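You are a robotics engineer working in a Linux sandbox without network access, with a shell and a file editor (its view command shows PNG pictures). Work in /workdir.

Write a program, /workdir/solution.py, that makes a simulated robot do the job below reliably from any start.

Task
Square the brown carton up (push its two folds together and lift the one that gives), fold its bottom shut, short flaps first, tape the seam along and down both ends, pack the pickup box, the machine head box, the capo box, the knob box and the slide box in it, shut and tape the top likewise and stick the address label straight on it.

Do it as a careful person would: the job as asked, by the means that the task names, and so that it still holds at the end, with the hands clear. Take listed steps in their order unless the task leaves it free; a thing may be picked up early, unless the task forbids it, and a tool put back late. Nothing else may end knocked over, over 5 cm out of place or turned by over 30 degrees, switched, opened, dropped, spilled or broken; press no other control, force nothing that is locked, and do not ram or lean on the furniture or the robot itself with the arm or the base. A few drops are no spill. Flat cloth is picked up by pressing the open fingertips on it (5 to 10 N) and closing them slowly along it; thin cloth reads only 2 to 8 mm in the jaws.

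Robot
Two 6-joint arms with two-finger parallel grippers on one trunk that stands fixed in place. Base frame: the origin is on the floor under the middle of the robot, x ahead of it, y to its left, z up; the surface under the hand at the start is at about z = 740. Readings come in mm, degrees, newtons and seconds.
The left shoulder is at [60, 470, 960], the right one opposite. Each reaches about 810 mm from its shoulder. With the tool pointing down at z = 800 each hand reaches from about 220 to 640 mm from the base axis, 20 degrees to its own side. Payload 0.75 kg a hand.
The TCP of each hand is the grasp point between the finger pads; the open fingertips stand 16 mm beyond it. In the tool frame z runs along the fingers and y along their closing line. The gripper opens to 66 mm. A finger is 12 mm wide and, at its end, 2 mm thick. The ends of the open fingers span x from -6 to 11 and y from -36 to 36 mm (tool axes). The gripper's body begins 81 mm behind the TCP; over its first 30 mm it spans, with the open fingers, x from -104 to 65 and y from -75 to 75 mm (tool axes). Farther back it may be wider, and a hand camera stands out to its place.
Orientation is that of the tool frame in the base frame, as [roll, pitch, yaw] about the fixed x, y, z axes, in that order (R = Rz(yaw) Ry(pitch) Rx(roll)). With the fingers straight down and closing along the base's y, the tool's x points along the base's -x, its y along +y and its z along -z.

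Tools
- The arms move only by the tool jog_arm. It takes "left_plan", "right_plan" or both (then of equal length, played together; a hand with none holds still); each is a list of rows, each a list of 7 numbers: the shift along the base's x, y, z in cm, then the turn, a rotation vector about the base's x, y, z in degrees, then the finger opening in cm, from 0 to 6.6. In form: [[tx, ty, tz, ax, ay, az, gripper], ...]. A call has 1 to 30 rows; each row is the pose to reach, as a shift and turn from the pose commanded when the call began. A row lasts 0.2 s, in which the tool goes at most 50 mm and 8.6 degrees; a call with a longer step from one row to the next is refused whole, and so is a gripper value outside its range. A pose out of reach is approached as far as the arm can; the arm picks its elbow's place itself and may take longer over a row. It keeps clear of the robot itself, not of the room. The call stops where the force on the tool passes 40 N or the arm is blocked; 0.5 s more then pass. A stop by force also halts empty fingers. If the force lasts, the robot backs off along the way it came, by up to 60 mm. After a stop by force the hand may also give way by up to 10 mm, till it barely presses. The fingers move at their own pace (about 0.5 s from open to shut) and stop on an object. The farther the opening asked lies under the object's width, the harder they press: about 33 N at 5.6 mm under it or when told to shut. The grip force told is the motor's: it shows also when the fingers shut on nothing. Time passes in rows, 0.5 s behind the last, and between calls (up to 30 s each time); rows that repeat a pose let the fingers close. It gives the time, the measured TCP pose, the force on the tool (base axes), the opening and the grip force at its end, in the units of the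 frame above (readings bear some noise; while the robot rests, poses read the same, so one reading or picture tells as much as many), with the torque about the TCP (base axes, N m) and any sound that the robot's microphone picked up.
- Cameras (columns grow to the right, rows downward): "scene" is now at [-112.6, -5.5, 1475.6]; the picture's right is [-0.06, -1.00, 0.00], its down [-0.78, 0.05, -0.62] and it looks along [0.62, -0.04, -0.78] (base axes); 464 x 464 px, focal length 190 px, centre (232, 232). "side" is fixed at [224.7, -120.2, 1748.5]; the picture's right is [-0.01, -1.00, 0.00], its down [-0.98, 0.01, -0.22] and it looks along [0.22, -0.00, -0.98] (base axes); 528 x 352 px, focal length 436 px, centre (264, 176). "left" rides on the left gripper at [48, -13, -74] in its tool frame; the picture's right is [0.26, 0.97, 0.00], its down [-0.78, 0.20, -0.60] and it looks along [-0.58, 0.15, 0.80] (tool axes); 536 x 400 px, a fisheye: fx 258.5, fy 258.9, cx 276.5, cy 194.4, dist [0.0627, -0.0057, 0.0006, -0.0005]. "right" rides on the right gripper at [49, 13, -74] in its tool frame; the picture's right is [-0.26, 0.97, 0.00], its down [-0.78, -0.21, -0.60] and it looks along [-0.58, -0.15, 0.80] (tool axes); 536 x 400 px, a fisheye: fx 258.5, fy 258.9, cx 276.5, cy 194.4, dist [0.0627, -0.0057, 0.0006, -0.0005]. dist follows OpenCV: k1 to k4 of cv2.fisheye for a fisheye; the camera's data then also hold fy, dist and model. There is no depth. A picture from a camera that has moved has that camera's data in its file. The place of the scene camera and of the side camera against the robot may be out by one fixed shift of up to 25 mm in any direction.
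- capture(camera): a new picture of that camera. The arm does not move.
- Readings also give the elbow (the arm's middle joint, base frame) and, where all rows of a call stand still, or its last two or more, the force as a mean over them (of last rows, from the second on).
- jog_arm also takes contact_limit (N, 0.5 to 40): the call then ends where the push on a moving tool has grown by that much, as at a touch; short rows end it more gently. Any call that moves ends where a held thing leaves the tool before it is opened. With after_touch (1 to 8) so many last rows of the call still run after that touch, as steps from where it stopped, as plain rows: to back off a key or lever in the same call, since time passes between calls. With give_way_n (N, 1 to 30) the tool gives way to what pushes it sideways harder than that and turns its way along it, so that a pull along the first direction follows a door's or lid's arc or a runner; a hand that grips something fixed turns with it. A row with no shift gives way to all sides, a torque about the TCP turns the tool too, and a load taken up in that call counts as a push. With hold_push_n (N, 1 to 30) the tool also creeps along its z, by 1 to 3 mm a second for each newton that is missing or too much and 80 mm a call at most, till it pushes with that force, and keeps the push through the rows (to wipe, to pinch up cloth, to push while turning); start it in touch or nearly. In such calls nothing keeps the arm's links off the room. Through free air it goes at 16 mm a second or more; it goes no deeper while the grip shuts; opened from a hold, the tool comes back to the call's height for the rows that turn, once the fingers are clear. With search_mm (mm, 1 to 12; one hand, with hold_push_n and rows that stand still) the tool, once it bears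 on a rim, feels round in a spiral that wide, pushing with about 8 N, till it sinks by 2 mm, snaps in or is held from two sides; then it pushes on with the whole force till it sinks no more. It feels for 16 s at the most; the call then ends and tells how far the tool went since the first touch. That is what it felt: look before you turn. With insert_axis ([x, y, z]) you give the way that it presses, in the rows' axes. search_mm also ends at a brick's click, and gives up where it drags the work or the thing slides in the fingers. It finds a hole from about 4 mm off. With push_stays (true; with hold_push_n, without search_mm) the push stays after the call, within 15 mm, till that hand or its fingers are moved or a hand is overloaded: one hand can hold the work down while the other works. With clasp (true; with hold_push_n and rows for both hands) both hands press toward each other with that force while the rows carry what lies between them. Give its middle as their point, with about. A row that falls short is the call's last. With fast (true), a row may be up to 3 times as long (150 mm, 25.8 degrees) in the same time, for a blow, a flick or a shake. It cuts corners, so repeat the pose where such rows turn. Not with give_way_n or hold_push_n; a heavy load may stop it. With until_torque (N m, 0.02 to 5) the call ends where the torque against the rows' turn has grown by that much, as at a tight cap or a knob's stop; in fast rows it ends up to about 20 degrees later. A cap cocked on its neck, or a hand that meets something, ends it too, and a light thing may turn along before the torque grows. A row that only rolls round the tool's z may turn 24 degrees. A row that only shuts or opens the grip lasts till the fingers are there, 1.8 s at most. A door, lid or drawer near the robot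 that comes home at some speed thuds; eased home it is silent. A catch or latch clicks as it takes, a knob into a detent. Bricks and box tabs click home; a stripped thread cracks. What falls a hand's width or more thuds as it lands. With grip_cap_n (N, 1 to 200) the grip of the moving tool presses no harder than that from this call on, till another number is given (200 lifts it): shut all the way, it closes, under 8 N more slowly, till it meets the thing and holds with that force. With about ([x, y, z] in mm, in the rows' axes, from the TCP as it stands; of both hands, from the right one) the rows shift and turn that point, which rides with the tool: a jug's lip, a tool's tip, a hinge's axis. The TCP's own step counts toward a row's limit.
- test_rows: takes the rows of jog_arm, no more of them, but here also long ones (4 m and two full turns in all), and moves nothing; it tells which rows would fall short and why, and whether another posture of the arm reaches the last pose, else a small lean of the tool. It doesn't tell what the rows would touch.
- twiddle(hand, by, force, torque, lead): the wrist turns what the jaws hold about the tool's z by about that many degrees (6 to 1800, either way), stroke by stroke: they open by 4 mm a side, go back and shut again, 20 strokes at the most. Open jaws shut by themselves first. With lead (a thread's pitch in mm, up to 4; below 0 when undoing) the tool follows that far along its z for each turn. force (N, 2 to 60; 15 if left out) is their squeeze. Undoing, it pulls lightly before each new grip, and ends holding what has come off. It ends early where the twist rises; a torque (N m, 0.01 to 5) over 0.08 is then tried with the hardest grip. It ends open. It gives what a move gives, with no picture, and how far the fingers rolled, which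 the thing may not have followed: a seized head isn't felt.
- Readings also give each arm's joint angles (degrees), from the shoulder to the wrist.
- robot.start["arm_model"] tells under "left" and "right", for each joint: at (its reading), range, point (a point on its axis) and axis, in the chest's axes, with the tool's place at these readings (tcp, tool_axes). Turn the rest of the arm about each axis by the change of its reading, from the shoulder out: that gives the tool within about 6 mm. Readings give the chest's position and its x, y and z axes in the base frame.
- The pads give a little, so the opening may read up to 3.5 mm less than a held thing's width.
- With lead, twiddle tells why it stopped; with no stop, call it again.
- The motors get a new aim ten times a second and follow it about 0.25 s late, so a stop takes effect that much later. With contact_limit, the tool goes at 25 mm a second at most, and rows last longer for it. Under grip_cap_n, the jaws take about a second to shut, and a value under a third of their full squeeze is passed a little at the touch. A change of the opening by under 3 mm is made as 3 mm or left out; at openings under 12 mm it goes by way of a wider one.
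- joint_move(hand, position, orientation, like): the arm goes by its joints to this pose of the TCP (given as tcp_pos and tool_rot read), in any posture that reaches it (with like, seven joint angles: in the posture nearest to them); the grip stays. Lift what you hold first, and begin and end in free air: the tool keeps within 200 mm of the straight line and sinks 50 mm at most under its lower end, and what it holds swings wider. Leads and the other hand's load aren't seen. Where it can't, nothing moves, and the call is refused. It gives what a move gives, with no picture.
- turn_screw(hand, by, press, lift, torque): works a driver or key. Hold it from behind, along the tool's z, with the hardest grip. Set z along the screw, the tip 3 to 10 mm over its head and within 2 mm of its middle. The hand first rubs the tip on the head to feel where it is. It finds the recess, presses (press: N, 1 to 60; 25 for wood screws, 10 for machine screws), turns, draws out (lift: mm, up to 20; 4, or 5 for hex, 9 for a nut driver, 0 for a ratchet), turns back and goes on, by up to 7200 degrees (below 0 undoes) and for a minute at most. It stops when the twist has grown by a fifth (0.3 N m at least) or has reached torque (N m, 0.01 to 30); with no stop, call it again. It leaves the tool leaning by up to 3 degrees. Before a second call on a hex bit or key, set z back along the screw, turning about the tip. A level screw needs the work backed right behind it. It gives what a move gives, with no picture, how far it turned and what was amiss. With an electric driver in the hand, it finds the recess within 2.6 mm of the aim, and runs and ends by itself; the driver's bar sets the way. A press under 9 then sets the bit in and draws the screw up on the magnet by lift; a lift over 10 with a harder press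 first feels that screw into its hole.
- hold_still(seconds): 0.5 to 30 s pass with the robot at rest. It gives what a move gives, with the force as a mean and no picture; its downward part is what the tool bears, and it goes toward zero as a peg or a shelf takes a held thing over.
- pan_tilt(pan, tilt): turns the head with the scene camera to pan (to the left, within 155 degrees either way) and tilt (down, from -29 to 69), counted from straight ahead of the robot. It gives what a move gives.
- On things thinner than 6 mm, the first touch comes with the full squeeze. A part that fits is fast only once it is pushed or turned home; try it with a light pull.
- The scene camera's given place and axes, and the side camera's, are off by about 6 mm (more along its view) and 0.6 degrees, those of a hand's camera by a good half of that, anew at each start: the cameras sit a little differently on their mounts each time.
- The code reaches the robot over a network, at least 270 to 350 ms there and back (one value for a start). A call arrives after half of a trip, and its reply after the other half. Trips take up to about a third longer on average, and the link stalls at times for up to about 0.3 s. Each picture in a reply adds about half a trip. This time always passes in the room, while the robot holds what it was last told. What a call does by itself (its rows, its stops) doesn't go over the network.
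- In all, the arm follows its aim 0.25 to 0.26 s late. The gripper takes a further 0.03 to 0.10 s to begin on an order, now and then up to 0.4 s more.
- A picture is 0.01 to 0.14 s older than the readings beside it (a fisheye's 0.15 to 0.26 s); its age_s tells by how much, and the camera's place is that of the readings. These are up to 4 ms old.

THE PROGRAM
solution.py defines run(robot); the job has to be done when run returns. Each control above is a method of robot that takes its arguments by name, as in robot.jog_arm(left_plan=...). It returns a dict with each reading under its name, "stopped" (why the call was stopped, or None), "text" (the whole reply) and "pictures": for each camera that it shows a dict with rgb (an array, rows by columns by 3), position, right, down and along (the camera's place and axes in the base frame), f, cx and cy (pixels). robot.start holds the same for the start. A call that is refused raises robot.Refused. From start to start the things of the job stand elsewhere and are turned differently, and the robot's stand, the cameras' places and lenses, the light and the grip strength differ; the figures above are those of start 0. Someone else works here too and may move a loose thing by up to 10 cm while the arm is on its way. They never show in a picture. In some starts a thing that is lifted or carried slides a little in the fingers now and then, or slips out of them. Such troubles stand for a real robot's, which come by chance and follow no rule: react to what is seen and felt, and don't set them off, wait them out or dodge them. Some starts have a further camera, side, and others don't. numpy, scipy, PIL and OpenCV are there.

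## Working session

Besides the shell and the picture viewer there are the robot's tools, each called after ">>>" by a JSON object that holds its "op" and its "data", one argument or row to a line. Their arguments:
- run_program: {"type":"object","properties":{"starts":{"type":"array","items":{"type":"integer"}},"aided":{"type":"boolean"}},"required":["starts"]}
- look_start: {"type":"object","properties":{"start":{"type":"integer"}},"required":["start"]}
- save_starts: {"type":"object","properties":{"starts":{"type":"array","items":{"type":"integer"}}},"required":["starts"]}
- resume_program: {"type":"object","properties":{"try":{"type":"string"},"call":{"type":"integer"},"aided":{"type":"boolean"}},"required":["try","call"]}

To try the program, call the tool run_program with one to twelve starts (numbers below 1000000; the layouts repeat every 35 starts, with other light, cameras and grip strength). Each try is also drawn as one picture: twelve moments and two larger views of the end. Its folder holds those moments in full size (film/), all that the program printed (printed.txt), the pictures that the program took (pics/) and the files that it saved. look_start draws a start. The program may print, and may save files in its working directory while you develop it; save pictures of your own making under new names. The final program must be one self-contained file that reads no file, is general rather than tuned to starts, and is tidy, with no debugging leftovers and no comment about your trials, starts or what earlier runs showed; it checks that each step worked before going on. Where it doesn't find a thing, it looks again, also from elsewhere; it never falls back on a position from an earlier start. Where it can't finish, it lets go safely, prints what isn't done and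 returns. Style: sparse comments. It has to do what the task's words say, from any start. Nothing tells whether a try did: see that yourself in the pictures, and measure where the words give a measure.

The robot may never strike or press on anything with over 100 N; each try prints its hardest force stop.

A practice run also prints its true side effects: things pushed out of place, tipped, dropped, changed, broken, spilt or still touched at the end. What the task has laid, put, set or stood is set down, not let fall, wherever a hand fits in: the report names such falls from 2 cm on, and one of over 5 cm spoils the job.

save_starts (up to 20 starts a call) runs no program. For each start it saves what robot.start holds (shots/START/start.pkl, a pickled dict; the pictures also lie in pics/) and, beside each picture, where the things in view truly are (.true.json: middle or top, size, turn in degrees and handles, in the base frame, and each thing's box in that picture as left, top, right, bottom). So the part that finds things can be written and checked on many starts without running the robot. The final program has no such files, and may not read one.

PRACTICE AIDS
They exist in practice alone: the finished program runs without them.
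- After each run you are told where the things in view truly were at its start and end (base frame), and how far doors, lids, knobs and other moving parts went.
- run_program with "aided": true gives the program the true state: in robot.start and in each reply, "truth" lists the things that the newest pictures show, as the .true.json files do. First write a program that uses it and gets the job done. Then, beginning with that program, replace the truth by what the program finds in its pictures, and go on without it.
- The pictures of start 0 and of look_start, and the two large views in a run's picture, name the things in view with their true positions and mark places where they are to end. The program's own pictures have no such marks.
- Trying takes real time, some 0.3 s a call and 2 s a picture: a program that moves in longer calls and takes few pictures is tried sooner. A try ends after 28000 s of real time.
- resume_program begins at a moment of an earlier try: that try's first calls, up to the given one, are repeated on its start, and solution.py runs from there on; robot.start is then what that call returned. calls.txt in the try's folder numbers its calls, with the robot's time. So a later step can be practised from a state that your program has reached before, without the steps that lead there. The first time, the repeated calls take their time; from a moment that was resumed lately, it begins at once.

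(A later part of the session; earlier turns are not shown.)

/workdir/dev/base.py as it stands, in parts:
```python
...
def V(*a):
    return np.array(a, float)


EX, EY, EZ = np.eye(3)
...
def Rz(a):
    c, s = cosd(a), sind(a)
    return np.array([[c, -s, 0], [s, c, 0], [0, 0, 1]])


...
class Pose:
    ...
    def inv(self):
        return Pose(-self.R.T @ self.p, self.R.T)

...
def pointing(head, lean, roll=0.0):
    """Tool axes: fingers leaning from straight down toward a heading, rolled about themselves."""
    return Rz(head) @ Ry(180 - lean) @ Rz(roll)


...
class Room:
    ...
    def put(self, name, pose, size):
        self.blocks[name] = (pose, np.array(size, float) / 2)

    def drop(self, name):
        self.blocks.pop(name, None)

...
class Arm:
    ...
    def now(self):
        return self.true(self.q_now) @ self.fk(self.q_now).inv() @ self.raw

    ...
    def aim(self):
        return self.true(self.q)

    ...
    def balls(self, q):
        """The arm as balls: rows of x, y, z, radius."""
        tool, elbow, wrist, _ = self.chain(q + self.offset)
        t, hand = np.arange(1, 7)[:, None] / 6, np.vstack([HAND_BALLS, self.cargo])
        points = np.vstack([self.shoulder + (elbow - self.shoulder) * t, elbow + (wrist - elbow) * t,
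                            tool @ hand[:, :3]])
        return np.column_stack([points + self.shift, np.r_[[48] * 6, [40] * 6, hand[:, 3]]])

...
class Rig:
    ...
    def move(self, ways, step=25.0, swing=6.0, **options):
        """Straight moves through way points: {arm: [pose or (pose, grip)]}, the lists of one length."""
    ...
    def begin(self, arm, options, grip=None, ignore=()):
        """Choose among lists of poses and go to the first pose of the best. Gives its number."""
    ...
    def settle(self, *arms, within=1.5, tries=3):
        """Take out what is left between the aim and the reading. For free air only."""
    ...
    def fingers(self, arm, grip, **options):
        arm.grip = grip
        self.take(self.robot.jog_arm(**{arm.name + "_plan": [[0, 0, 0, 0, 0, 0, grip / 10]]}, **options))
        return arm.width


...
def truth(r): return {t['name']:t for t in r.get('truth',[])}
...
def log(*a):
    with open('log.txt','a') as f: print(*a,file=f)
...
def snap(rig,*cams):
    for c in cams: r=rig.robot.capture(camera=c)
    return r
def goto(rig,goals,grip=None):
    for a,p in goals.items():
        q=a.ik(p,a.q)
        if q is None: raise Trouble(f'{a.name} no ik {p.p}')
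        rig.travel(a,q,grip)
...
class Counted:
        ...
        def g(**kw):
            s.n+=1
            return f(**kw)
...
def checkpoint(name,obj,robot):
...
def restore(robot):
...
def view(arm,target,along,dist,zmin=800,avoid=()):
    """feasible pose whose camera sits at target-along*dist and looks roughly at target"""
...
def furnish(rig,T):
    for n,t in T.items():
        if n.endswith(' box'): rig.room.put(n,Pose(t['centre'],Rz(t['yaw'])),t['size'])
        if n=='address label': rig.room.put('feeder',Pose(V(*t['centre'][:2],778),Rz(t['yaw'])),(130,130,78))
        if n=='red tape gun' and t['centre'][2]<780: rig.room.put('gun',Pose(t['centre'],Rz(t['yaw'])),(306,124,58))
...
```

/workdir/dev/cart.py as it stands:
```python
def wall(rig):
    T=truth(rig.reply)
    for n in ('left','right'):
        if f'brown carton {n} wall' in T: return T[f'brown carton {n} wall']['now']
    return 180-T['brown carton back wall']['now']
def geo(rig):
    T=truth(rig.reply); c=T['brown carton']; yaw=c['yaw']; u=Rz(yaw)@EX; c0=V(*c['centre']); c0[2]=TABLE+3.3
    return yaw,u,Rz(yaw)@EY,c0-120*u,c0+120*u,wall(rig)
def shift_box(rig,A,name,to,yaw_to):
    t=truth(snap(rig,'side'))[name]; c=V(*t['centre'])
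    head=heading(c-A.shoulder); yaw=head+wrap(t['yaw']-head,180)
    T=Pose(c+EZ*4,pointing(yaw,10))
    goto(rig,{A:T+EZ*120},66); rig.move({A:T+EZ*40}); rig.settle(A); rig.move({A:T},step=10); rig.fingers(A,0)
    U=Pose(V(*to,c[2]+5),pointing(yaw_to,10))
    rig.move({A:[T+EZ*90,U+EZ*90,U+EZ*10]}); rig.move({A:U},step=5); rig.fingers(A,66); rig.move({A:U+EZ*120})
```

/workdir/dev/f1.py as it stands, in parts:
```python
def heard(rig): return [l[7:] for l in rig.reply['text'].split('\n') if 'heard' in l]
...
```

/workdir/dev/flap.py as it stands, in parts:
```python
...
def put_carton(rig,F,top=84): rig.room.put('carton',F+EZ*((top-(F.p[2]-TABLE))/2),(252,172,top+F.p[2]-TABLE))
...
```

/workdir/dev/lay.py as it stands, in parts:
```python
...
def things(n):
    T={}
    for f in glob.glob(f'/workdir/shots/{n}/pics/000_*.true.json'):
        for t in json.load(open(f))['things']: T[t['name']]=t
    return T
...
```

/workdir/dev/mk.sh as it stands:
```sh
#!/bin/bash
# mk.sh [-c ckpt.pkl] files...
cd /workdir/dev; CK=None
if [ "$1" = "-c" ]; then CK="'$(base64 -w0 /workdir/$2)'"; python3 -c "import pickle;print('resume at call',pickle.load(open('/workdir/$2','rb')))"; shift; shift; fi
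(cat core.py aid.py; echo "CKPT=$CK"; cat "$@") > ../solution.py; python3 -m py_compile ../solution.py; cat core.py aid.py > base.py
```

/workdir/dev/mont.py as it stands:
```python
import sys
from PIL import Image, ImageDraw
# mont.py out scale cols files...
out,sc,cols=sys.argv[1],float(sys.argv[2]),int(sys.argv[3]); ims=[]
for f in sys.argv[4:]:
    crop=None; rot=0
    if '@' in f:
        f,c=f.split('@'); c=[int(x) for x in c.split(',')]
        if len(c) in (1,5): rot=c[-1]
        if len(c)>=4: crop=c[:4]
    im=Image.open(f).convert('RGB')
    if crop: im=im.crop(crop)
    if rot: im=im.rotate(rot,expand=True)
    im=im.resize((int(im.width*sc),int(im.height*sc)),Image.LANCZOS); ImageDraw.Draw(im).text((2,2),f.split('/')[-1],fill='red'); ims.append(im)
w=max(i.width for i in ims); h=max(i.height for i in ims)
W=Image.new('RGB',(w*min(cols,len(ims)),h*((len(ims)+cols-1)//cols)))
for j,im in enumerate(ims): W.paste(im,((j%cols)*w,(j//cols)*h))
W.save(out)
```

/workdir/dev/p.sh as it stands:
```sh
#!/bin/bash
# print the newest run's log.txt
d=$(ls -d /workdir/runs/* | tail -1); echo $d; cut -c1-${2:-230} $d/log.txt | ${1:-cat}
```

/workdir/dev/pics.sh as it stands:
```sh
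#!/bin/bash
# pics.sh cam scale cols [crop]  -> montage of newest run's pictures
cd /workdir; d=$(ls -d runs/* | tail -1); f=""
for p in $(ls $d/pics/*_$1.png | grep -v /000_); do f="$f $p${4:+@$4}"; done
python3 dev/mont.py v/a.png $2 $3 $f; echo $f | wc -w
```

```bash
cd /workdir/dev; for f in e33.py e9.py e14.py e25.py e27.py e34.py e38.py lay.py; do echo "#### $f"; cat $f; done
```

```text
#### e33.py
def rests(p,Rm,w):
    """pose with the lowest edge of the fingertips at height p[2] and their foremost edge over p"""
    c=np.array([[x,y,16] for x in (-6,6) for y in (-w/2-2,w/2+2)])@Rm.T
    d=unit(Rm[:,2]*V(1,1,0)); low=c[c[:,2]<c[:,2].min()+12]
    return Pose(p-EZ*c[:,2].min()-d*(low@d).max(),Rm)
TRIALS=[(45,90,0,49,0,66),(45,90,0,55,0,66),(55,90,0,42,0,66),(35,90,0,49,0,66)]
def run(robot):
    robot=Counted(robot); rig=Rig(robot); L,R=rig.arms; cal20(rig); furnish(rig,truth(robot.start))
    c=truth(robot.start)['brown carton']; yaw=c['yaw']; u=Rz(yaw)@EX; c0=V(*c['centre']); c0[2]=TABLE
    first=True
    for ll,lr,lw,rl,rr,rw in TRIALS:
        c=truth(rig.reply).get('brown carton',c); c0=V(*c['centre']); c0[2]=TABLE; u=Rz(c['yaw'])@EX
        A,B,C=c0-122*u,c0+122*u,c0+286*u
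        PL=lambda s,z: rests(A+u*s+EZ*z,pointing(yaw,ll,lr),lw); PR=lambda s,z: rests(C-u*s+EZ*z,pointing(yaw+180,rl,rr),rw)
        if first:
            rig.begin(L,[[PL(-14,70),PL(-14,10)]],lw,('capo box','machine head box')); rig.begin(R,[[PR(-14,70),PR(-14,10)]],rw); first=False; checkpoint('a',rig,robot)
        rig.move({L:(PL(-14,14),lw),R:(PR(-14,14),rw)},step=12); rig.settle(L,R)
        rig.move({L:PL(-14,-4),R:PR(-14,-4)},step=4); log('TRIAL',ll,lr,lw,rl,rr,rw); show(rig,'down',L,R)
        rig.move({L:PL(8,-4),R:PR(8,-4)},step=4); show(rig,'touch',L,R); snap(rig,'left','right')
        for s,z in ((22,-2),(22,14),(22,26),(34,26),(44,26)):
            if rig.move({L:PL(14,-3),R:PR(s,z)},step=4): return
            show(rig,f's{s} z{z}',L,R)
            if not DRY and wall(rig)>8: break
        else:
            rig.move({R:PR(22,4)},step=5); rig.move({L:PL(-14,3),R:PR(-14,6)},step=6); rig.move({L:PL(-14,24),R:PR(-14,24)},step=8); snap(rig,'scene')
            continue
        snap(rig,'scene','right'); checkpoint('open',rig,robot)
        for th in (30,45,60,75,90):
            P=rests(B+164*(cosd(th)*u+sind(th)*EZ)-EZ*6-14*u,pointing(yaw+180,rl,rr),rw)
            if rig.move({L:PL(6,-4),R:P},step=8): return
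            show(rig,f'th{th}',L,R)
        snap(rig,'scene','right'); checkpoint('up',rig,robot)
        return
#### e9.py
def run(robot):
    robot=Counted(robot); rig=restore(robot); L,R=rig.arms
    rig.move({R:R.aim+(-EZ*9+Rz(-70)@EX*5)},step=4); snap(rig,'side','left'); show(rig,'firm',R)
    yaw,u,v,A,B,th0=geo(rig)
    H=A-52*v+EZ*75
    RF=pointing(yaw+55,68,0)
    def fl(a,r=55,off=7): return tip(H+r*(-v*cosd(a)+u*sind(a))+off*(-u*cosd(a)-v*sind(a)),RF)
    pre=fl(-25)+(-u*30+EZ*120)
    q=start_for(L,[pre,fl(-25),fl(0),fl(45),fl(90),fl(135)]); log(q)
    rig.swing({L:q}); rig.move({L:[fl(-25)+(-u*20),fl(-15)]}); snap(rig,'left')
    now=-15
    for top in (45,90,115,135):
        rig.move({L:[fl(a) for a in np.linspace(now,top,8)]},step=8); show(rig,f'flap{top}',L,R)
        if top>=90: snap(rig,'left'); checkpoint(f'f{top}',rig,robot)
        now=max(top-85,-10)
        rig.move({L:[fl(a) for a in np.linspace(top,now,8)]},step=8); show(rig,f'  back{now}')
    snap(rig,'left','side')
    checkpoint('c',rig,robot)
    rig.move({R:R.aim+(u*12+EZ*6)},step=4); show(rig,'ease',R)
    rig.move({R:R.aim+(u*20+EZ*10)},step=4); show(rig,'ease',R)
    rig.move({R:R.aim+(u*40+EZ*20)},step=4); show(rig,'off',R); snap(rig,'left')
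#### e14.py
def run(robot):
    robot=Counted(robot); rig=restore(robot); L,R=rig.arms
    yaw,u,v,A,B,th0=geo(rig)
    rig.move({R:R.aim+(u*12+EZ*6)},step=4)
    rig.move({R:R.aim+(u*60+EZ*30)},step=6); show(rig,'off',R)
    rig.move({L:L.aim+(-u*40+EZ*120),R:R.aim+EZ*60}); snap(rig,'side')
    yaw,u,v,A,B,th=geo(rig)
    furnish(rig,truth(rig.reply)); rig.room.put('carton',Pose((A+B)/2+EZ*80,Rz(yaw)),(250,262,165))
    goto(rig,{L:Pose(V(350,350,1000),pointing(-20,20))})
    c=(A+B)/2+EZ*80+u*80*cosd(th)
    K=Pose(c,np.stack([u,-EZ,v],1))
    K2=Pose(V(385,-170,740+131),Rz(-45)@Rx(180))
    opts=[];keys=[]
    for yw in (0,20,-20,35):
        for sgn in (1,-1):
            z=V(-sind(yw),0,cosd(yw))
            G=Pose(V(80*cosd(th),-82,-100),axes(z,y=EY*sgn))
            mid=[K+EZ*25]+[Pose(V(*K.toward(K2,t).p[:2],740+(175 if t<0.9 else 160)),K.toward(K2,t).R) for t in (0.25,0.5,0.75,1)]+[K2+EZ*15]
            opts.append([K@G@Pose((0,0,-70)),K@G]+[m@G for m in mid]); keys.append((yw,sgn))
    k=rig.begin(R,opts,30,ignore=('carton',)); P=opts[k]; log(keys[k],R.q)
    rig.settle(R); rig.move({R:P[1]},step=10); rig.fingers(R,0); show(rig,'pinched',R); snap(rig,'scene')
    R.load=0.1
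    for p in P[2:]:
        rig.move({R:p},step=10,swing=4); show(rig,'turn',R); snap(rig,'scene')
    checkpoint('air',rig,robot)
    rig.move({R:P[-1]-0+0 if 0 else P[-1]+-EZ*15},step=4); show(rig,'down',R); snap(rig,'scene')
    rig.fingers(R,30); R.load=0; rig.move({R:R.aim+EZ*90})
    snap(rig,'scene','side'); show(rig,'end')
    for t in truth(rig.reply).values():
        if 'carton' in t['name']: log(*[x for k,x in t.items() if k not in('box','moves','shut_open')])
    checkpoint('d',rig,robot)
#### e25.py
def insist(rig,arm,pose,way,most=12,step=6):
    """Push on along a direction till the reading is level with the pose."""
    extra=0
    for _ in range(3):
        lag=(pose.p-arm.now.p)@way
        if lag<1.5 or extra>=most: break
        extra=min(most,extra+lag); rig.move({arm:pose+way*extra},step=step)
    return (pose.p-arm.now.p)@way
def run(robot):
    robot=Counted(robot); rig=restore(robot); L,R=rig.arms
    F=rim(rig); put_carton(rig,F); ig=('carton',); log(F.p,heading(F.R[:,0]))
    T=lambda p,Rm: F@Pose(np.asarray(p,float)-Rm[:,2]*16,Rm)
    def by(p,Rm,side,w=66):
        y=Rm[:,1]*np.sign(Rm[:,1]@side); return T(p-y*(w/2+1),Rm)
    I=Pose(); y0=44
    W=pointing(90,0)
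    sh=lambda s,a,r,y=0: flap_pt(I,EX*s,a,r=r,off=3)+EY*y
    lg=lambda s,a,r,x,off=5: flap_pt(I,EY*s,a,r=r,off=off)+EX*x
    wed=[T(sh(-1,a,66,y0)-EX*34,W) for a in (-22,0,20,40,60,75,90)]
    wed=[wed[0]+EZ*45]+wed+[T((12,y0,-11),W),T((-14,y0,-13),W),T((-3,y0,-27),W)]
    rig.move({R:R.aim+V(-40,-120,0)})
    def left(ln,ro):
        Rh=pointing(0,ln,ro); r=66*cosd(ln)-1; Rm=pointing(0,45)
        a=[by(sh(1,a,r,20),Rh,EZ) for a in (20,45,65,80,90)]
        b=[by(lg(1,a,r,-80,4),Rx(ro)@Rm,EY) for a,r,ro in ((-25,64,0),(0,64,0),(20,64,5),(40,64,10),(60,62,15),(75,58,20),(90,54,24),(102,54,24))]
        return [a[0]+EZ*60]+a,[a[0]+(EZ*20-F.R[:,0]*30),T((-180,-40,70),Rm),T((-165,-140,60),Rm)]+b
    Rs=[(l,ro) for l in (38,34,42) for ro in (90,-90)]
    k=rig.begin(L,[sum(left(*x),[]) for x in Rs],66,ig); a,b=left(*Rs[k]); log('left',Rs[k],L.q)
    rig.begin(R,[wed],66,ig); rig.settle(L,R)
    rig.move({L:a[1:]},step=8); show(rig,'left short',L)
    rig.move({R:wed[1:8]},step=8); show(rig,'right short',L,R)
    for p in wed[8:]:
        rig.move({R:p},step=5); show(rig,'wedge',L,R); log('   at',F.inv()@R.now.p,F.inv()@L.now.p)
    snap(rig,'scene','right')
    rig.move({L:[a[2],b[0]]},step=12); show(rig,'left up',R)
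    rig.move({L:b[1:4]},step=20); show(rig,'left off',R); snap(rig,'scene','left')
    checkpoint('wedge',rig,robot)
    if not DRY and truth(rig.reply)['brown carton left bottom flap']['now']<84: return
    F=rim(rig); b=left(*Rs[k])[1]
    for p in b[4:]:
        if rig.move({L:p},step=8): return
        show(rig,'A',L,R)
        if L.now.gap(L.aim)[0]>32: return
    snap(rig,'scene')
    if rig.move({R:T((10,y0+10,90),W)},step=12): return
    show(rig,'wedge out',L)
    checkpoint('A',rig,robot)
    F=rim(rig)
    def pull(W2):
        c=[T(lg(-1,a,62,-60,6),W2) for a in (-30,0,20,40,60,75,90,97)]
        return [T((10,y0+10,95),W2),T((-40,115,95),W2)]+c
    opts=[pull(pointing(h,l,h-90)) for h,l in ((130,25),(125,30),(120,35))]
    k=int(np.argmin([rig.rate(R,[R.aim]+o,ig)[0] for o in opts])); c=opts[k]; log('B',k)
    rig.move({R:[(c[0],0),c[1],c[2]]})
    for p in c[3:]:
        if rig.move({R:p},step=8): return
        show(rig,'B',L,R)
    snap(rig,'scene','left','right')
    checkpoint('B',rig,robot)
    rig.move({R:T((60,40,110),W)},step=15); show(rig,'right off',L)
    rig.move({L:L.aim+(EZ*85-F.R[:,1]*15)},step=8); show(rig,'left up',L); snap(rig,'scene')
    F=rim(rig); Rm=pointing(0,45)
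    for p in ((-88,-40,80),(-88,0,80),(-88,0,50),(-88,0,30),(-88,0,10),(-88,0,-8)):
        if rig.move({L:T(p,Rm)},step=8): return
        show(rig,'span',L)
    snap(rig,'scene','left','right','side')
    checkpoint('span',rig,robot)
#### e27.py
def gs(rig,tag,F,hold):
    R=rig.right; p=F.inv()@(R.now@hold.inv()@ROLLER); a=F.inv()@(R.aim@hold.inv()@ROLLER); g=truth(rig.reply).get('red tape gun')
    log(tag,'roller',p,'aim',a,'F',F.R.T@R.force,'w',R.width,'gc',np.round(R.now.inv()@V(*g['centre'])) if g else '',re.sub(r' [bfrl]tf=[-0-9.]*| (bw|rw|lbf|rbf)=[-0-9.]*','',cstate(rig.reply)),*[l for l in rig.reply['text'].split('\n') if 'heard' in l])
def run(robot):
    robot=Counted(robot); rig=restore(robot); L,R=rig.arms
    rig.move({L:L.aim+-EZ*7},step=4); show(rig,'firm',L)
    F=rim(rig); rig.room.put('carton',F+-EZ*90,(252,172,190))
    G=Pose((584,-495,769),Rz(7))
    hold=Pose(V(-52,-18.4,0),pointing(0,48,180)); T=G@hold
    rig.begin(R,[[T+EZ*70,T,T+EZ*250]],55,('gun',)); rig.room.drop('gun'); rig.move({R:T+EZ*45}); rig.settle(R); show(rig,'above',R)
    for h in (10,2):
        rig.move({R:T+EZ*h},step=10); gstate(rig,f'h{h}')
    snap(rig,'right')
    rig.fingers(R,0); gstate(rig,'shut')
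    R.load=0.5
    rig.move({R:T+EZ*80},step=8); gstate(rig,'lift')
    rig.move({R:T+EZ*250}); gstate(rig,'lift2'); snap(rig,'right')
    hold=Pose(hold.p,pointing(0,58,180)) if DRY else held(rig)
    log('hold',hold.p,turn_of(hold.R@pointing(0,48,180).T))
    R.cargo=np.array([[*(hold.inv()@V(*p)),r] for *p,r in ((25,7,0,62),(141,-50,0,30),(90,-30,0,35),(-130,-18,0,20))])
    u=F.R[:,0]
    at=lambda x,z,phi: gun_at(F@V(x,0,z-12),-EZ,-u,phi)@hold
    way=[at(160,40,12),at(160,-48,12),at(136,-48,12),at(136,10,12),at(0,10,12),at(-110,10,12)]
    rig.begin(R,[way[:5]],None,('carton',)); rig.move({R:way[1]}); rig.settle(R); gs(rig,'before',F,hold); snap(rig,'scene','right')
    rig.keep=(F,hold)
    checkpoint('gun',rig,robot)
    for x in (140,130,122):
        rig.move({R:at(x,-48,12)},step=4); gs(rig,f'x{x}',F,hold)
    for x,z in ((122,-30),(122,-10),(120,3),(110,6),(90,5),(50,5),(10,5)):
        rig.move({R:at(x,z,12)},step=5); gs(rig,f'x{x} z{z}',F,hold)
    snap(rig,'scene')
    checkpoint('half',(rig),robot)
    rig.move({L:L.aim+EZ*40},step=8); gs(rig,'left up',F,hold)
    rig.move({L:L.aim+(EZ*20-u*150)}); 
    for x,z in ((-30,5),(-70,5),(-105,5)):
        rig.move({R:at(x,z,12)},step=5); gs(rig,f'x{x} z{z}',F,hold)
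    snap(rig,'scene','side','left','right')
    rig.keep=(F,hold)
    checkpoint('far',rig,robot)
#### e34.py
def run(robot):
    robot=Counted(robot); rig=restore(robot); L,R=rig.arms
    F,hold=rig.keep; u=F.R[:,0]; ig=('carton',)
    at=lambda x,z,phi: gun_at(F@V(x,0,z-12),-EZ,-u,phi)@hold
    def go(*pts,step=5):
        for x,z,phi in pts:
            rig.move({R:at(x,z,phi)},step=step,swing=2.5); gs(rig,f'x{x} z{z} p{phi}',F,hold)
    T=lambda p,Rm: F@Pose(np.asarray(p,float)-Rm[:,2]*16,Rm)
    go((138,-48,12),(112,-48,12),(112,-20,12),(112,0,12),(116,12,12),(112,18,12),(100,7,12),(10,6,12))
    far=[(-40,6,0),(-100,6,-20),(-124,6,-30),(-140,4,-30),(-138,-6,-30),(-114,-12,-30),(-114,-50,-30),(-150,-50,-30),(-170,0,-20),(-170,70,0)]
    path=R.follow(dense([R.aim]+[at(*p) for p in far]))
    beside=np.vstack([R.balls(q) for q in path[::3]])
    rig.move({L:L.aim+EZ*40},step=8); gs(rig,'left up',F,hold)
    keys=[(x,h,l,ro) for x in (-60,-30,-90,0) for h in (-50,-35,-65,-80) for l in (45,55) for ro in (0,90,-90)]
    opts=[[T((x,62,40),pointing(h,l,ro)),T((x,62,-14),pointing(h,l,ro))] for x,h,l,ro in keys]
    rated=[rig.rate(L,o,ig,beside) for o in opts]; k=int(np.argmin([r[0] for r in rated])); log(keys[k],rated[k][0],sum(r[0]<1e9 for r in rated))
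    rig.travel(L,rated[k][1][0],0); rig.settle(L); rig.move({L:opts[k][1]},step=6); show(rig,'anchor',L); snap(rig,'scene','left')
    checkpoint('anchor',rig,robot)
    go(*far[:6]); snap(rig,'scene','left')
    go(*far[6:7]); snap(rig,'scene','left','right')
    go(*far[7:],step=8)
    rig.move({L:L.aim+EZ*70},step=10)
    G=Pose((584,-495,769),Rz(7)); snap(rig,'right'); hold=hold if DRY else held(rig); P=G@hold
    rig.begin(R,[[P+EZ*120,P]],None,('table',)); rig.move({R:P+EZ*25}); rig.settle(R); rig.move({R:P+-EZ*2},step=4); gstate(rig,'down'); R.load=0; rig.fingers(R,55); R.cargo=np.zeros((0,4))
    rig.move({R:P+EZ*100}); rig.room.put('gun',G,(306,124,58))
    T_=truth(snap(rig,'side','right')); log(T_.get('red tape gun')); snap(rig,'scene','left'); rig.take(robot.hold_still(seconds=0.5))
    checkpoint('taped',rig,robot)
    F=rim(rig,(380,-159,922,-47)); log(F.p,heading(F.R[:,0])); put_carton(rig,F,8)
    K=F+-EZ*62; K2=Pose((395,-170,824),Rz(-70)@Rx(-90))
    clasp_turn(rig,K,K2,740+168)
    checkpoint('side',rig,robot)
    K2=Pose((395,-170,824),Rz(-70)); rig.room.put('carton',K2+-K2.R[:,1]*30,(250,190,170))
    clasp_turn(rig,K2,Pose((385,-190,740+66),Rz(-50)@Rx(-90)),740+128)
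    snap(rig,'side','scene'); show(rig,'end')
    checkpoint('upright',rig,robot)
#### e38.py
def run(robot):
    robot=Counted(robot); rig=restore(robot); L,R=rig.arms
    F=rim(rig,(382,-171,922,-68)); put_carton(rig,F,8)
    keys=[(e,b,ro) for b in (0,15,-15,28,-28) for e in (46,52) for ro in (90,-90)]
    K2=Pose((390,-170,824),Rz(-75))
    clasp_turn(rig,F+-EZ*64,K2@Pose((0,0,0),Rx(-90)),740+165,keys)
    checkpoint('side',rig,robot)
    rig.room.put('carton',K2+-K2.R[:,1]*28,(250,190,170))
    clasp_turn(rig,K2,Pose((380,-185,740+66),Rz(-60)@Rx(-90)),740+130,keys)
    snap(rig,'side','scene'); show(rig,'end')
    checkpoint('upright',rig,robot)
#### lay.py
import json,glob,numpy as np
from PIL import Image,ImageDraw
def things(n):
    T={}
    for f in glob.glob(f'/workdir/shots/{n}/pics/000_*.true.json'):
        for t in json.load(open(f))['things']: T[t['name']]=t
    return T
if __name__=='__main__':
    W,H=210,130; im=Image.new('RGB',(W*7,H*5),'white'); d=ImageDraw.Draw(im); k=0.14
    names=set()
    for n in range(35):
        T=things(n); ox,oy=(n%7)*W,(n//7)*H; names|=set(T)
        P=lambda x,y:(ox+W/2-y*k-10,oy+H-(x-50)*k)
        d.rectangle((ox,oy,ox+W,oy+H),outline='grey'); d.text((ox+2,oy+2),str(n),fill='black')
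        def rect(c,yaw,a,b,col,fill=None):
            u=np.array([np.cos(np.radians(yaw)),np.sin(np.radians(yaw))]); v=np.array([-u[1],u[0]])
            d.polygon([P(*(np.array(c[:2])+u*i*a/2+v*j*b/2)) for i,j in((1,1),(1,-1),(-1,-1),(-1,1))],outline=col,fill=fill)
        for s in (470,-470):
            x,y=P(60,s); pts=[P(60+560*np.cos(a),s+560*np.sin(a)) for a in np.radians(np.arange(-80,81,5))]
            d.line([p for p in pts if ox<p[0]<ox+W],fill=(210,210,210))
        for nm,t in T.items():
            if nm=='brown carton':
                u=np.array([np.cos(np.radians(t['yaw'])),np.sin(np.radians(t['yaw']))]); rect(np.array(t['centre'][:2])+82*u,t['yaw'],408,265,'brown',(235,210,170))
        for nm,t in T.items():
            if nm.endswith(' box'): rect(t['centre'],t['yaw'],*t['size'][:2],'blue','blue')
            if nm=='label feeder': rect(t['centre'],t['yaw'],*t['size'][:2],'black','black')
            if nm=='address label': rect(t['centre'],t['yaw'],*t['size'][:2],'magenta')
            if nm=='red tape gun': rect(t['centre'],t['yaw'],*t['size'][:2],'red'); x,y=P(*t['handles'][0][:2]); d.ellipse((x-2,y-2,x+2,y+2),fill='red')
        x,y=P(400,0); d.line((x-3,y,x+3,y),fill='green'); d.line((x,y-3,x,y+3),fill='green')
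    im.save('/workdir/v/a.png'); print(names)
```

View /workdir/start0/pics/000_side.png

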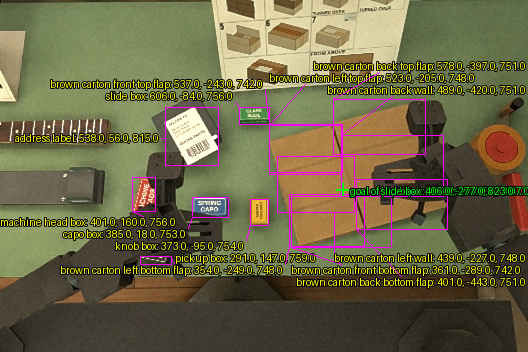

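View /workdir/start0/pics/000_scene.png

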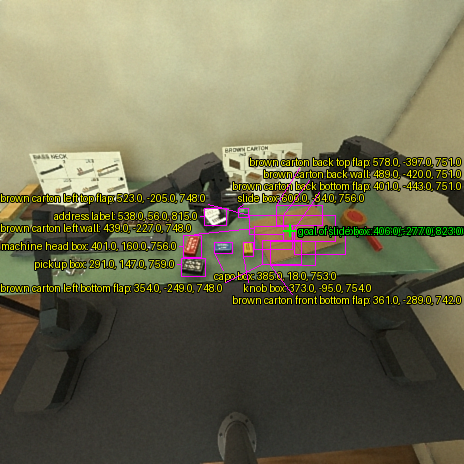

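```bash
cd /workdir/dev; python3 lay.py; python3 - <<'E'
from lay import things
for n in range(35):
    T=things(n); c=T['brown carton']; g=T.get('red tape gun'); l=T['address label']
    print(n,'C',[int(x) for x in c['centre'][:2]],int(c['yaw']),'G',g and ([int(x) for x in g['centre'][:2]],int(g['yaw'])),'L',[int(x) for x in l['centre'][:2]],int(l['yaw']))
T=things(0)
for k,t in T.items(): print(k,{a:b for a,b in t.items() if a not in('name','box')})
E
```

```text
{'slide box', 'pickup box', 'knob box', 'red tape gun', 'brown carton back bottom flap', 'brown carton front bottom flap', 'carton leaflet', 'label feeder', 'brown carton back wall', 'brown carton front top flap', 'brown carton', 'bass neck', 'brown carton back top flap', 'brown carton inside', 'capo box', 'brown carton left wall', 'brown carton left top flap', 'machine head box', 'machine head', 'brown carton left bottom flap', 'brown carton right bottom flap', 'address label'}
0 C [449, -266] -75 G None L [538, 56] -60
1 C [438, -217] -67 G None L [604, 77] -61
2 C [412, -52] -85 G None L [584, 273] -98
3 C [428, -295] -90 G None L [527, 24] -93Traceback (most recent call last):
  File "<stdin>", line 3, in <module>
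KeyError: 'brown carton'
```

View /workdir/v/a.png

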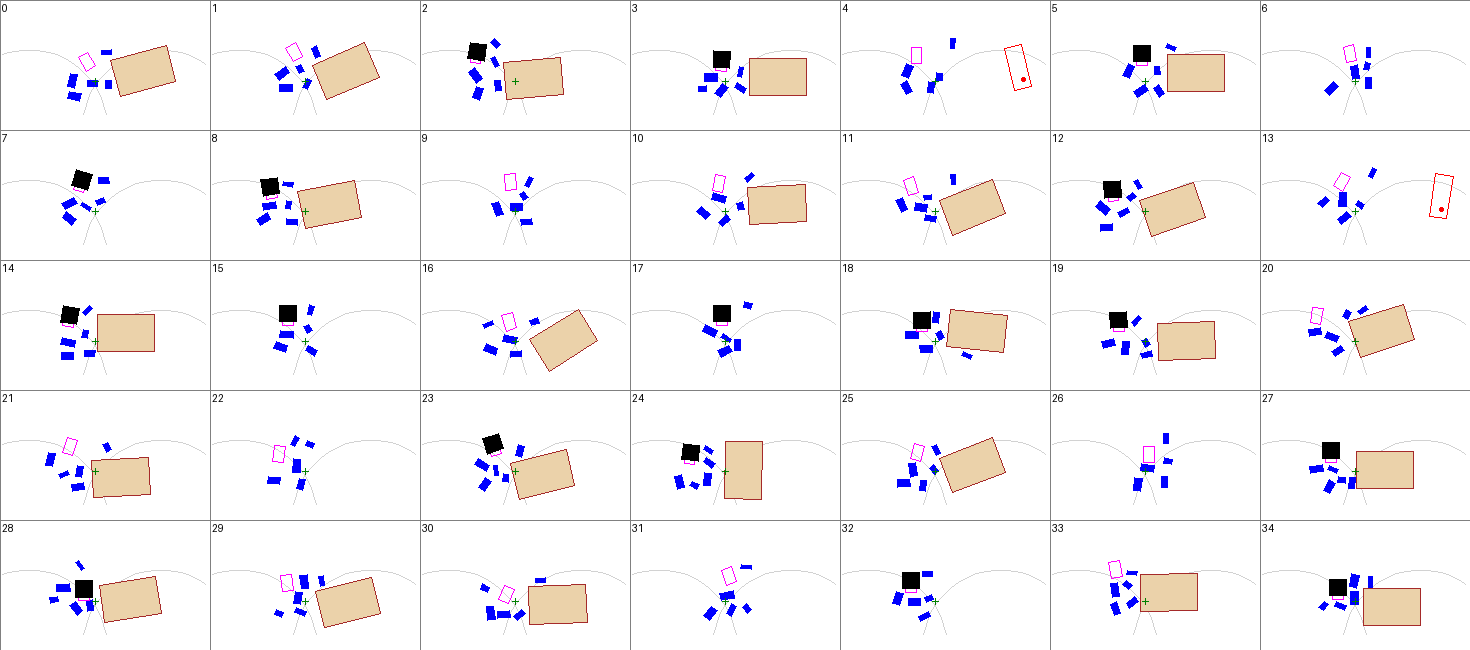

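```bash
cd /workdir/dev; python3 - <<'E'
from lay import things
for n in (20,3,28):
    T=things(n)
    for k in ('address label','label feeder','carton leaflet','brown carton inside'):
        if k in T: print(n,k,{a:b for a,b in T[k].items() if a not in('name','box')})
E
ls ../runs/050_start20 ../runs/056_start20 | head -40
cat > g1.py <<'E'
def run(robot):
    robot=Counted(robot); rig=restore(robot); L,R=rig.arms
    T=truth(snap(rig,'side')); t=T['address label']; log(t, T.get('label feeder'))
    furnish(rig,T)
    c=V(*t['centre']); u=Rz(t['yaw']+90)@EX
    log(L.now.p,R.now.p)
    for al,d in ((u*1+-EZ*0.45,190),(Rz(-75)@u+-EZ*0.3,170)):
        P=view(L,c-u*30,al,d,zmin=810,avoid=[R.balls(R.q)]); goto(rig,{L:P},66); snap(rig,'left')
    checkpoint('a',rig,robot)
E
./mk.sh -c runs/050_start20/ck_side.pkl g1.py && python3 dry.py 20; cat /tmp/dry/log.txt
```

```text
20 address label {'centre': [580.0, 274.0, 815.0], 'size': [76.0, 114.0, 0.0], 'yaw': -99.0, 'tilt': 0, 'foot_top_z': [814.0, 816.0]}
20 brown carton inside {'top': [407.0, -128.0, 823.0], 'size': [228.0, 148.0], 'yaw': -72.0}
3 address label {'centre': [527.0, 24.0, 815.0], 'size': [76.0, 114.0, 0.0], 'yaw': -93.0, 'tilt': 0, 'foot_top_z': [814.0, 816.0]}
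3 label feeder {'centre': [553.0, 22.0, 777.0], 'size': [120.0, 118.0, 75.0], 'yaw': -93.0, 'tilt': 0, 'foot_top_z': [740.0, 815.0]}
3 brown carton inside {'top': [384.0, -295.0, 823.0], 'size': [228.0, 148.0], 'yaw': -90.0}
28 address label {'centre': [458.0, 78.0, 815.0], 'size': [76.0, 114.0, 0.0], 'yaw': -90.0, 'tilt': 0, 'foot_top_z': [814.0, 816.0]}
28 label feeder {'centre': [484.0, 78.0, 777.0], 'size': [120.0, 118.0, 75.0], 'yaw': -90.0, 'tilt': 0, 'foot_top_z': [740.0, 815.0]}
28 brown carton inside {'top': [355.0, -177.0, 823.0], 'size': [228.0, 148.0], 'yaw': -81.0}
../runs/050_start20:
calls.txt
ck_anchor.pkl
ck_side.pkl
ck_taped.pkl
ck_upright.pkl
film
film.png
log.txt
pics
printed.txt
solution.py

../runs/056_start20:
calls.txt
ck_side.pkl
film
film.png
log.txt
pics
printed.txt
solution.py
resume at call 264
dry ok, clock 531
{'name': 'address label', 'centre': [580.0, 274.0, 815.0], 'size': [76.0, 114.0, 0.0], 'yaw': -99.0, 'tilt': 0, 'foot_top_z': [814.0, 816.0]} None
[347.1  -9.  902.9] [ 457.2 -327.9  912.7]
CHECKPOINT a 269
```

>>> {"op": "resume_program", "data": {
  "try": "runs/050_start20",
  "call": 264,
  "aided": true
}}

```text
start 20: the program ran to its end; ended at 533 s after 5 calls; force stops 0; side effects: none; picture: runs/057_start20/film.png
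truly, at the start (base frame, mm): brown carton middle [449.0, -114.0, 742.0], turned -72.0 degrees; pickup box middle [465.0, 287.0, 759.0], turned 102.0 degrees; brown carton inside top [407.0, -128.0, 823.0], turned -72.0 degrees; machine head box middle [428.0, 164.0, 756.0], turned 68.0 degrees; capo box middle [327.0, 122.0, 753.0], turned 124.0 degrees; knob box middle [588.0, 58.0, 754.0], turned -26.0 degrees; slide box middle [621.0, -58.0, 756.0], turned -55.0 degrees; address label middle [580.0, 274.0, 815.0], turned -99.0 degrees; brown carton left bottom flap middle [353.0, -104.0, 748.0], turned to 0.0 degrees (shut 90.0, open 0.0); brown carton front bottom flap middle [362.0, -143.0, 742.0], turned to 0.0 degrees (shut 90.0, open 0.0); brown carton left wall middle [436.0, -76.0, 748.0], turned to 2.0 degrees (shut 90.0, open 0.0); brown carton back bottom flap middle [413.0, -295.0, 751.0], turned to 0.0 degrees (shut 90.0, open 0.0); brown carton back wall middle [499.0, -266.0, 751.0], turned to 178.0 degrees (shut 90.0, open 0.0); brown carton left top flap middle [519.0, -49.0, 748.0], turned to 0.0 degrees (shut 90.0, open 0.0); brown carton front top flap middle [536.0, -86.0, 742.0], turned to 0.0 degrees (shut 90.0, open 0.0); brown carton back top flap middle [586.0, -237.0, 751.0], turned to 0.0 degrees (shut 90.0, open 0.0)
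truly, at the end (base frame, mm): brown carton middle [306.0, -202.0, 871.0], turned -68.0 degrees; pickup box middle [465.0, 287.0, 759.0], turned 102.0 degrees; brown carton inside top [382.0, -172.0, 916.0], turned -68.0 degrees; machine head box middle [428.0, 164.0, 756.0], turned 68.0 degrees; capo box middle [327.0, 122.0, 753.0], turned 124.0 degrees; knob box middle [599.0, 59.0, 754.0], turned -21.0 degrees; slide box middle [622.0, -59.0, 756.0], turned -55.0 degrees; address label middle [580.0, 274.0, 815.0], turned -99.0 degrees; brown carton right wall middle [428.0, -288.0, 871.0], turned to 87.6 degrees (shut 90.0, open 0.0); brown carton right bottom flap middle [415.0, -250.0, 918.0], turned to 89.9 degrees (shut 90.0, open 0.0); label feeder middle [606.0, 270.0, 777.0], turned -99.0 degrees; brown carton right top flap middle [428.0, -287.0, 784.0], turned to 1.3 degrees (shut 90.0, open 0.0); brown carton back bottom flap middle [423.0, -163.0, 922.0], turned to 90.2 degrees (shut 90.0, open 0.0); brown carton front bottom flap middle [344.0, -187.0, 922.0], turned to 90.2 degrees (shut 90.0, open 0.0); brown carton back wall middle [461.0, -148.0, 871.0], turned to 92.4 degrees (shut 90.0, open 0.0); brown carton back top flap middle [460.0, -148.0, 780.0], turned to 1.1 degrees (shut 90.0, open 0.0)
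truly, parts that move: brown carton left bottom flap turns from 90 (shut) to 0 (open) degrees: 0 at the start, 0 to 89.9 on the way, 89.9 at the end; brown carton front bottom flap turns from 90 (shut) to 0 (open) degrees: 0 at the start, 0 to 90.2 on the way, 90.2 at the end; brown carton left wall turns from 90 (shut) to 0 (open) degrees: 2 at the start, 2 to 87.6 on the way, 87.6 at the end; brown carton back bottom flap turns from 90 (shut) to 0 (open) degrees: 0 at the start, 0 to 90.2 on the way, 90.2 at the end; brown carton back wall turns from 90 (shut) to 0 (open) degrees: 178 at the start, 92.4 to 178 on the way, 92.4 at the end; brown carton left top flap turns from 90 (shut) to 0 (open) degrees: 0 at the start, 0 to 0.8 on the way, 0.8 at the end; brown carton front top flap turns from 90 (shut) to 0 (open) degrees: 0 at the start, 0 to 0 on the way, 0 at the end; brown carton back top flap turns from 90 (shut) to 0 (open) degrees: 0 at the start, 0 to 1.1 on the way, 1.1 at the end
```

```bash
cd /workdir/dev; ./pics.sh left 1.3 2; ./p.sh
```

```text
2
/workdir/runs/057_start20
{'name': 'address label', 'centre': [580.0, 274.0, 815.0], 'size': [76.0, 114.0, 0.0], 'yaw': -99.0, 'tilt': 0, 'foot_top_z': [814.0, 816.0]} None
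[347.1  -9.  902.9] [ 457.2 -327.9  912.7]
CHECKPOINT a 269
```

View /workdir/v/a.png

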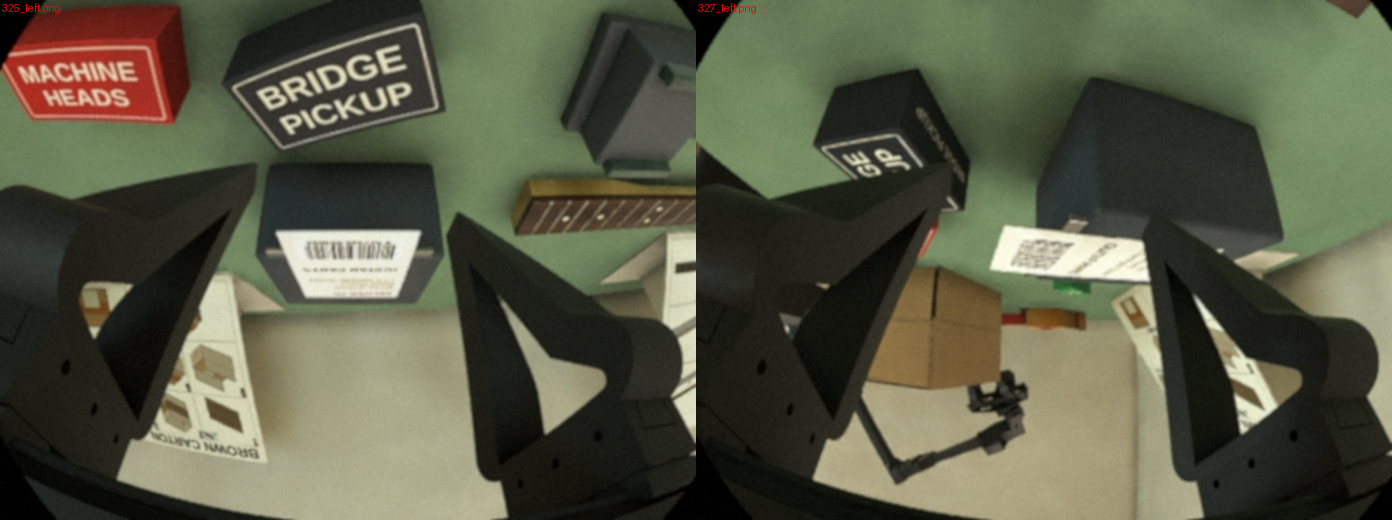

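```bash
cd /workdir/dev; cat > g2.py <<'E'
def lab(rig,tag,arm):
    t=truth(rig.reply).get('address label')
    log(tag,'F',arm.force,'w',arm.width,'e',arm.now.p-arm.aim.p,t and (t['centre'],t['yaw'],t['tilt'],t.get('size'),t.get('foot_top_z'),'rel',arm.now.inv()@V(*t['centre'])),heard(rig),rig.reply['stopped'])
def run(robot):
    robot=Counted(robot); rig=restore(robot); L,R=rig.arms
    rig.room.drop('carton'); F=Pose((382,-172,924),Rz(-68)); put_carton(rig,F,4)
    shift_box(rig,L,'pickup box',(300,260),90); rig.room.put('pickup box',Pose((300,260,759),Rz(90)),(88,52,38))
    Lb=Pose((580,274,815),Rz(-9))
    keys=[(h,l,ro) for h in (0,-15,-30) for l in (68,62) for ro in (90,-90)]
    G=lambda h,l,ro: Lb@Pose(V(-57+17,0,-1)-pointing(h,l)[:,2]*16,pointing(h,l,ro))
    opts=[[G(*k)+(EZ*40-Lb.R[:,0]*60),G(*k)+-Lb.R[:,0]*40,G(*k),G(*k)+(EZ*60-Lb.R[:,0]*60)] for k in keys]
    k=rig.begin(L,opts,30,('feeder','machine head box')); P=opts[k]; log(keys[k],L.q)
    rig.move({L:P[1]},step=10); rig.settle(L); snap(rig,'left'); rig.move({L:P[2]},step=8); lab(rig,'at',L)
    rig.fingers(L,0); lab(rig,'shut',L); snap(rig,'left')
    u=Lb.R[:,0]
    for d,z in ((10,3),(30,8),(60,15),(100,30),(120,120)):
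        rig.move({L:P[2]+(EZ*z-u*d)},step=6); lab(rig,f'pull{d}',L)
        if d in (30,100,120): snap(rig,'left')
    snap(rig,'scene','side')
    rig.keep=Lb.inv()@P[2]
    checkpoint('label',rig,robot)
E
./mk.sh -c runs/057_start20/ck_a.pkl cart.py flap.py f1.py g2.py && python3 dry.py 20; cat /tmp/dry/log.txt | head -3
```

```text
resume at call 269Traceback (most recent call last):
  File "/workdir/dev/dry.py", line 48, in <module>
    m=Mock(); M['run'](m); print('dry ok, clock',round(m.last['clock']))
              ~~~~~~~~^^^
  File "/workdir/solution.py", line 692, in run
    shift_box(rig,L,'pickup box',(300,260),90); rig.room.put('pickup box',Pose((300,260,759),Rz(90)),(88,52,38))
    ~~~~~~~~~^^^^^^^^^^^^^^^^^^^^^^^^^^^^^^^^^
  File "/workdir/solution.py", line 609, in shift_box
    rig.move({A:[T+EZ*90,U+EZ*90,U+EZ*10]}); rig.move({A:U},step=5); rig.fingers(A,66); rig.move({A:U+EZ*120})
    ~~~~~~~~^^^^^^^^^^^^^^^^^^^^^^^^^^^^^^^
  File "/workdir/solution.py", line 337, in move
    raise Trouble(f"the {arm.name} arm can't reach {np.round(poses[arm][-1].p)}")
<run_path>.Trouble: the left arm can't reach [300. 260. 774.]
cat: /tmp/dry/log.txt: No such file or directory
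```

```bash
cd /workdir/dev; sed -i "s/(300,260),90)/(300,260),-60)/; s/Rz(90)),(88/Rz(-60)),(88/" g2.py; ./mk.sh -c runs/057_start20/ck_a.pkl cart.py flap.py f1.py g2.py && python3 dry.py 20; cat /tmp/dry/log.txt | head -3
```

```text
resume at call 269Traceback (most recent call last):
  File "/workdir/dev/dry.py", line 48, in <module>
    m=Mock(); M['run'](m); print('dry ok, clock',round(m.last['clock']))
              ~~~~~~~~^^^
  File "/workdir/solution.py", line 692, in run
    shift_box(rig,L,'pickup box',(300,260),-60); rig.room.put('pickup box',Pose((300,260,759),Rz(-60)),(88,52,38))
    ~~~~~~~~~^^^^^^^^^^^^^^^^^^^^^^^^^^^^^^^^^^
  File "/workdir/solution.py", line 609, in shift_box
    rig.move({A:[T+EZ*90,U+EZ*90,U+EZ*10]}); rig.move({A:U},step=5); rig.fingers(A,66); rig.move({A:U+EZ*120})
    ~~~~~~~~^^^^^^^^^^^^^^^^^^^^^^^^^^^^^^^
  File "/workdir/solution.py", line 337, in move
    raise Trouble(f"the {arm.name} arm can't reach {np.round(poses[arm][-1].p)}")
<run_path>.Trouble: the left arm can't reach [300. 260. 774.]
cat: /tmp/dry/log.txt: No such file or directory
```

```bash
cd /workdir/dev; sed -i "/shift_box/d; s/for l in (68,62)/for l in (63,)/; s/('feeder','machine head box')/('feeder','machine head box','pickup box')/" g2.py; ./mk.sh -c runs/057_start20/ck_a.pkl cart.py flap.py f1.py g2.py && python3 dry.py 20; cat /tmp/dry/log.txt | head -3
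```

```text
resume at call 269
dry ok, clock 556
(0, 63, 90) [  32.    18.4  137.1 -146.2   41.4   76.6]
at F [-4.5 -1.1  1.8] w 30.0 e [-0.   0.  -0.1] ([580.0, 274.0, 815.0], -99.0, 0, [76.0, 114.0, 0.0], [814.0, 816.0], 'rel', array([-0. , 19.1, 51.2])) [] None
shut F [-4.5 -1.1  1.8] w 0.0 e [-0.   0.  -0.1] ([580.0, 274.0, 815.0], -99.0, 0, [76.0, 114.0, 0.0], [814.0, 816.0], 'rel', array([-0. , 19.1, 51.2])) [] None
```

>>> {"op": "resume_program", "data": {
  "try": "runs/057_start20",
  "call": 269,
  "aided": true
}}

```text
start 20: the program ran to its end; ended at 559 s after 16 calls; force stops 0; side effects: pc label is still touched; picture: runs/058_start20/film.png
truly, at the start (base frame, mm): brown carton middle [449.0, -114.0, 742.0], turned -72.0 degrees; pickup box middle [465.0, 287.0, 759.0], turned 102.0 degrees; brown carton inside top [407.0, -128.0, 823.0], turned -72.0 degrees; machine head box middle [428.0, 164.0, 756.0], turned 68.0 degrees; capo box middle [327.0, 122.0, 753.0], turned 124.0 degrees; knob box middle [588.0, 58.0, 754.0], turned -26.0 degrees; slide box middle [621.0, -58.0, 756.0], turned -55.0 degrees; address label middle [580.0, 274.0, 815.0], turned -99.0 degrees; brown carton left bottom flap middle [353.0, -104.0, 748.0], turned to 0.0 degrees (shut 90.0, open 0.0); brown carton front bottom flap middle [362.0, -143.0, 742.0], turned to 0.0 degrees (shut 90.0, open 0.0); brown carton left wall middle [436.0, -76.0, 748.0], turned to 2.0 degrees (shut 90.0, open 0.0); brown carton back bottom flap middle [413.0, -295.0, 751.0], turned to 0.0 degrees (shut 90.0, open 0.0); brown carton back wall middle [499.0, -266.0, 751.0], turned to 178.0 degrees (shut 90.0, open 0.0); brown carton left top flap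 middle [519.0, -49.0, 748.0], turned to 0.0 degrees (shut 90.0, open 0.0); brown carton front top flap middle [536.0, -86.0, 742.0], turned to 0.0 degrees (shut 90.0, open 0.0); brown carton back top flap middle [586.0, -237.0, 751.0], turned to 0.0 degrees (shut 90.0, open 0.0)
truly, at the end (base frame, mm): brown carton middle [306.0, -202.0, 871.0], turned -68.0 degrees; pickup box middle [465.0, 287.0, 759.0], turned 102.0 degrees; brown carton inside top [382.0, -172.0, 916.0], turned -68.0 degrees; machine head box middle [428.0, 164.0, 756.0], turned 68.0 degrees; capo box middle [327.0, 122.0, 753.0], turned 124.0 degrees; knob box middle [599.0, 59.0, 754.0], turned -21.0 degrees; slide box middle [622.0, -59.0, 756.0], turned -55.0 degrees; address label middle [450.0, 294.0, 907.0], turned -98.0 degrees; brown carton right wall middle [428.0, -288.0, 871.0], turned to 87.6 degrees (shut 90.0, open 0.0); brown carton right bottom flap middle [415.0, -250.0, 918.0], turned to 89.9 degrees (shut 90.0, open 0.0); brown carton right top flap middle [428.0, -287.0, 784.0], turned to 1.3 degrees (shut 90.0, open 0.0); brown carton back bottom flap middle [423.0, -163.0, 922.0], turned to 90.2 degrees (shut 90.0, open 0.0); brown carton front bottom flap middle [344.0, -187.0, 922.0], turned to 90.2 degrees (shut 90.0, open 0.0); brown carton back wall middle [461.0, -148.0, 871.0], turned to 92.4 degrees (shut 90.0, open 0.0); brown carton back top flap middle [460.0, -148.0, 780.0], turned to 1.1 degrees (shut 90.0, open 0.0); brown carton front top flap middle [306.0, -202.0, 780.0], turned to -0.6 degrees (shut 90.0, open 0.0)
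truly, parts that move: brown carton left bottom flap turns from 90 (shut) to 0 (open) degrees: 0 at the start, 0 to 89.9 on the way, 89.9 at the end; brown carton front bottom flap turns from 90 (shut) to 0 (open) degrees: 0 at the start, 0 to 90.2 on the way, 90.2 at the end; brown carton left wall turns from 90 (shut) to 0 (open) degrees: 2 at the start, 2 to 87.6 on the way, 87.6 at the end; brown carton back bottom flap turns from 90 (shut) to 0 (open) degrees: 0 at the start, 0 to 90.2 on the way, 90.2 at the end; brown carton back wall turns from 90 (shut) to 0 (open) degrees: 178 at the start, 92.4 to 178 on the way, 92.4 at the end; brown carton left top flap turns from 90 (shut) to 0 (open) degrees: 0 at the start, 0 to 0.8 on the way, 0.8 at the end; brown carton front top flap turns from 90 (shut) to 0 (open) degrees: 0 at the start, -0.6 to 0 on the way, -0.6 at the end; brown carton back top flap turns from 90 (shut) to 0 (open) degrees: 0 at the start, 0 to 1.1 on the way, 1.1 at the end
```

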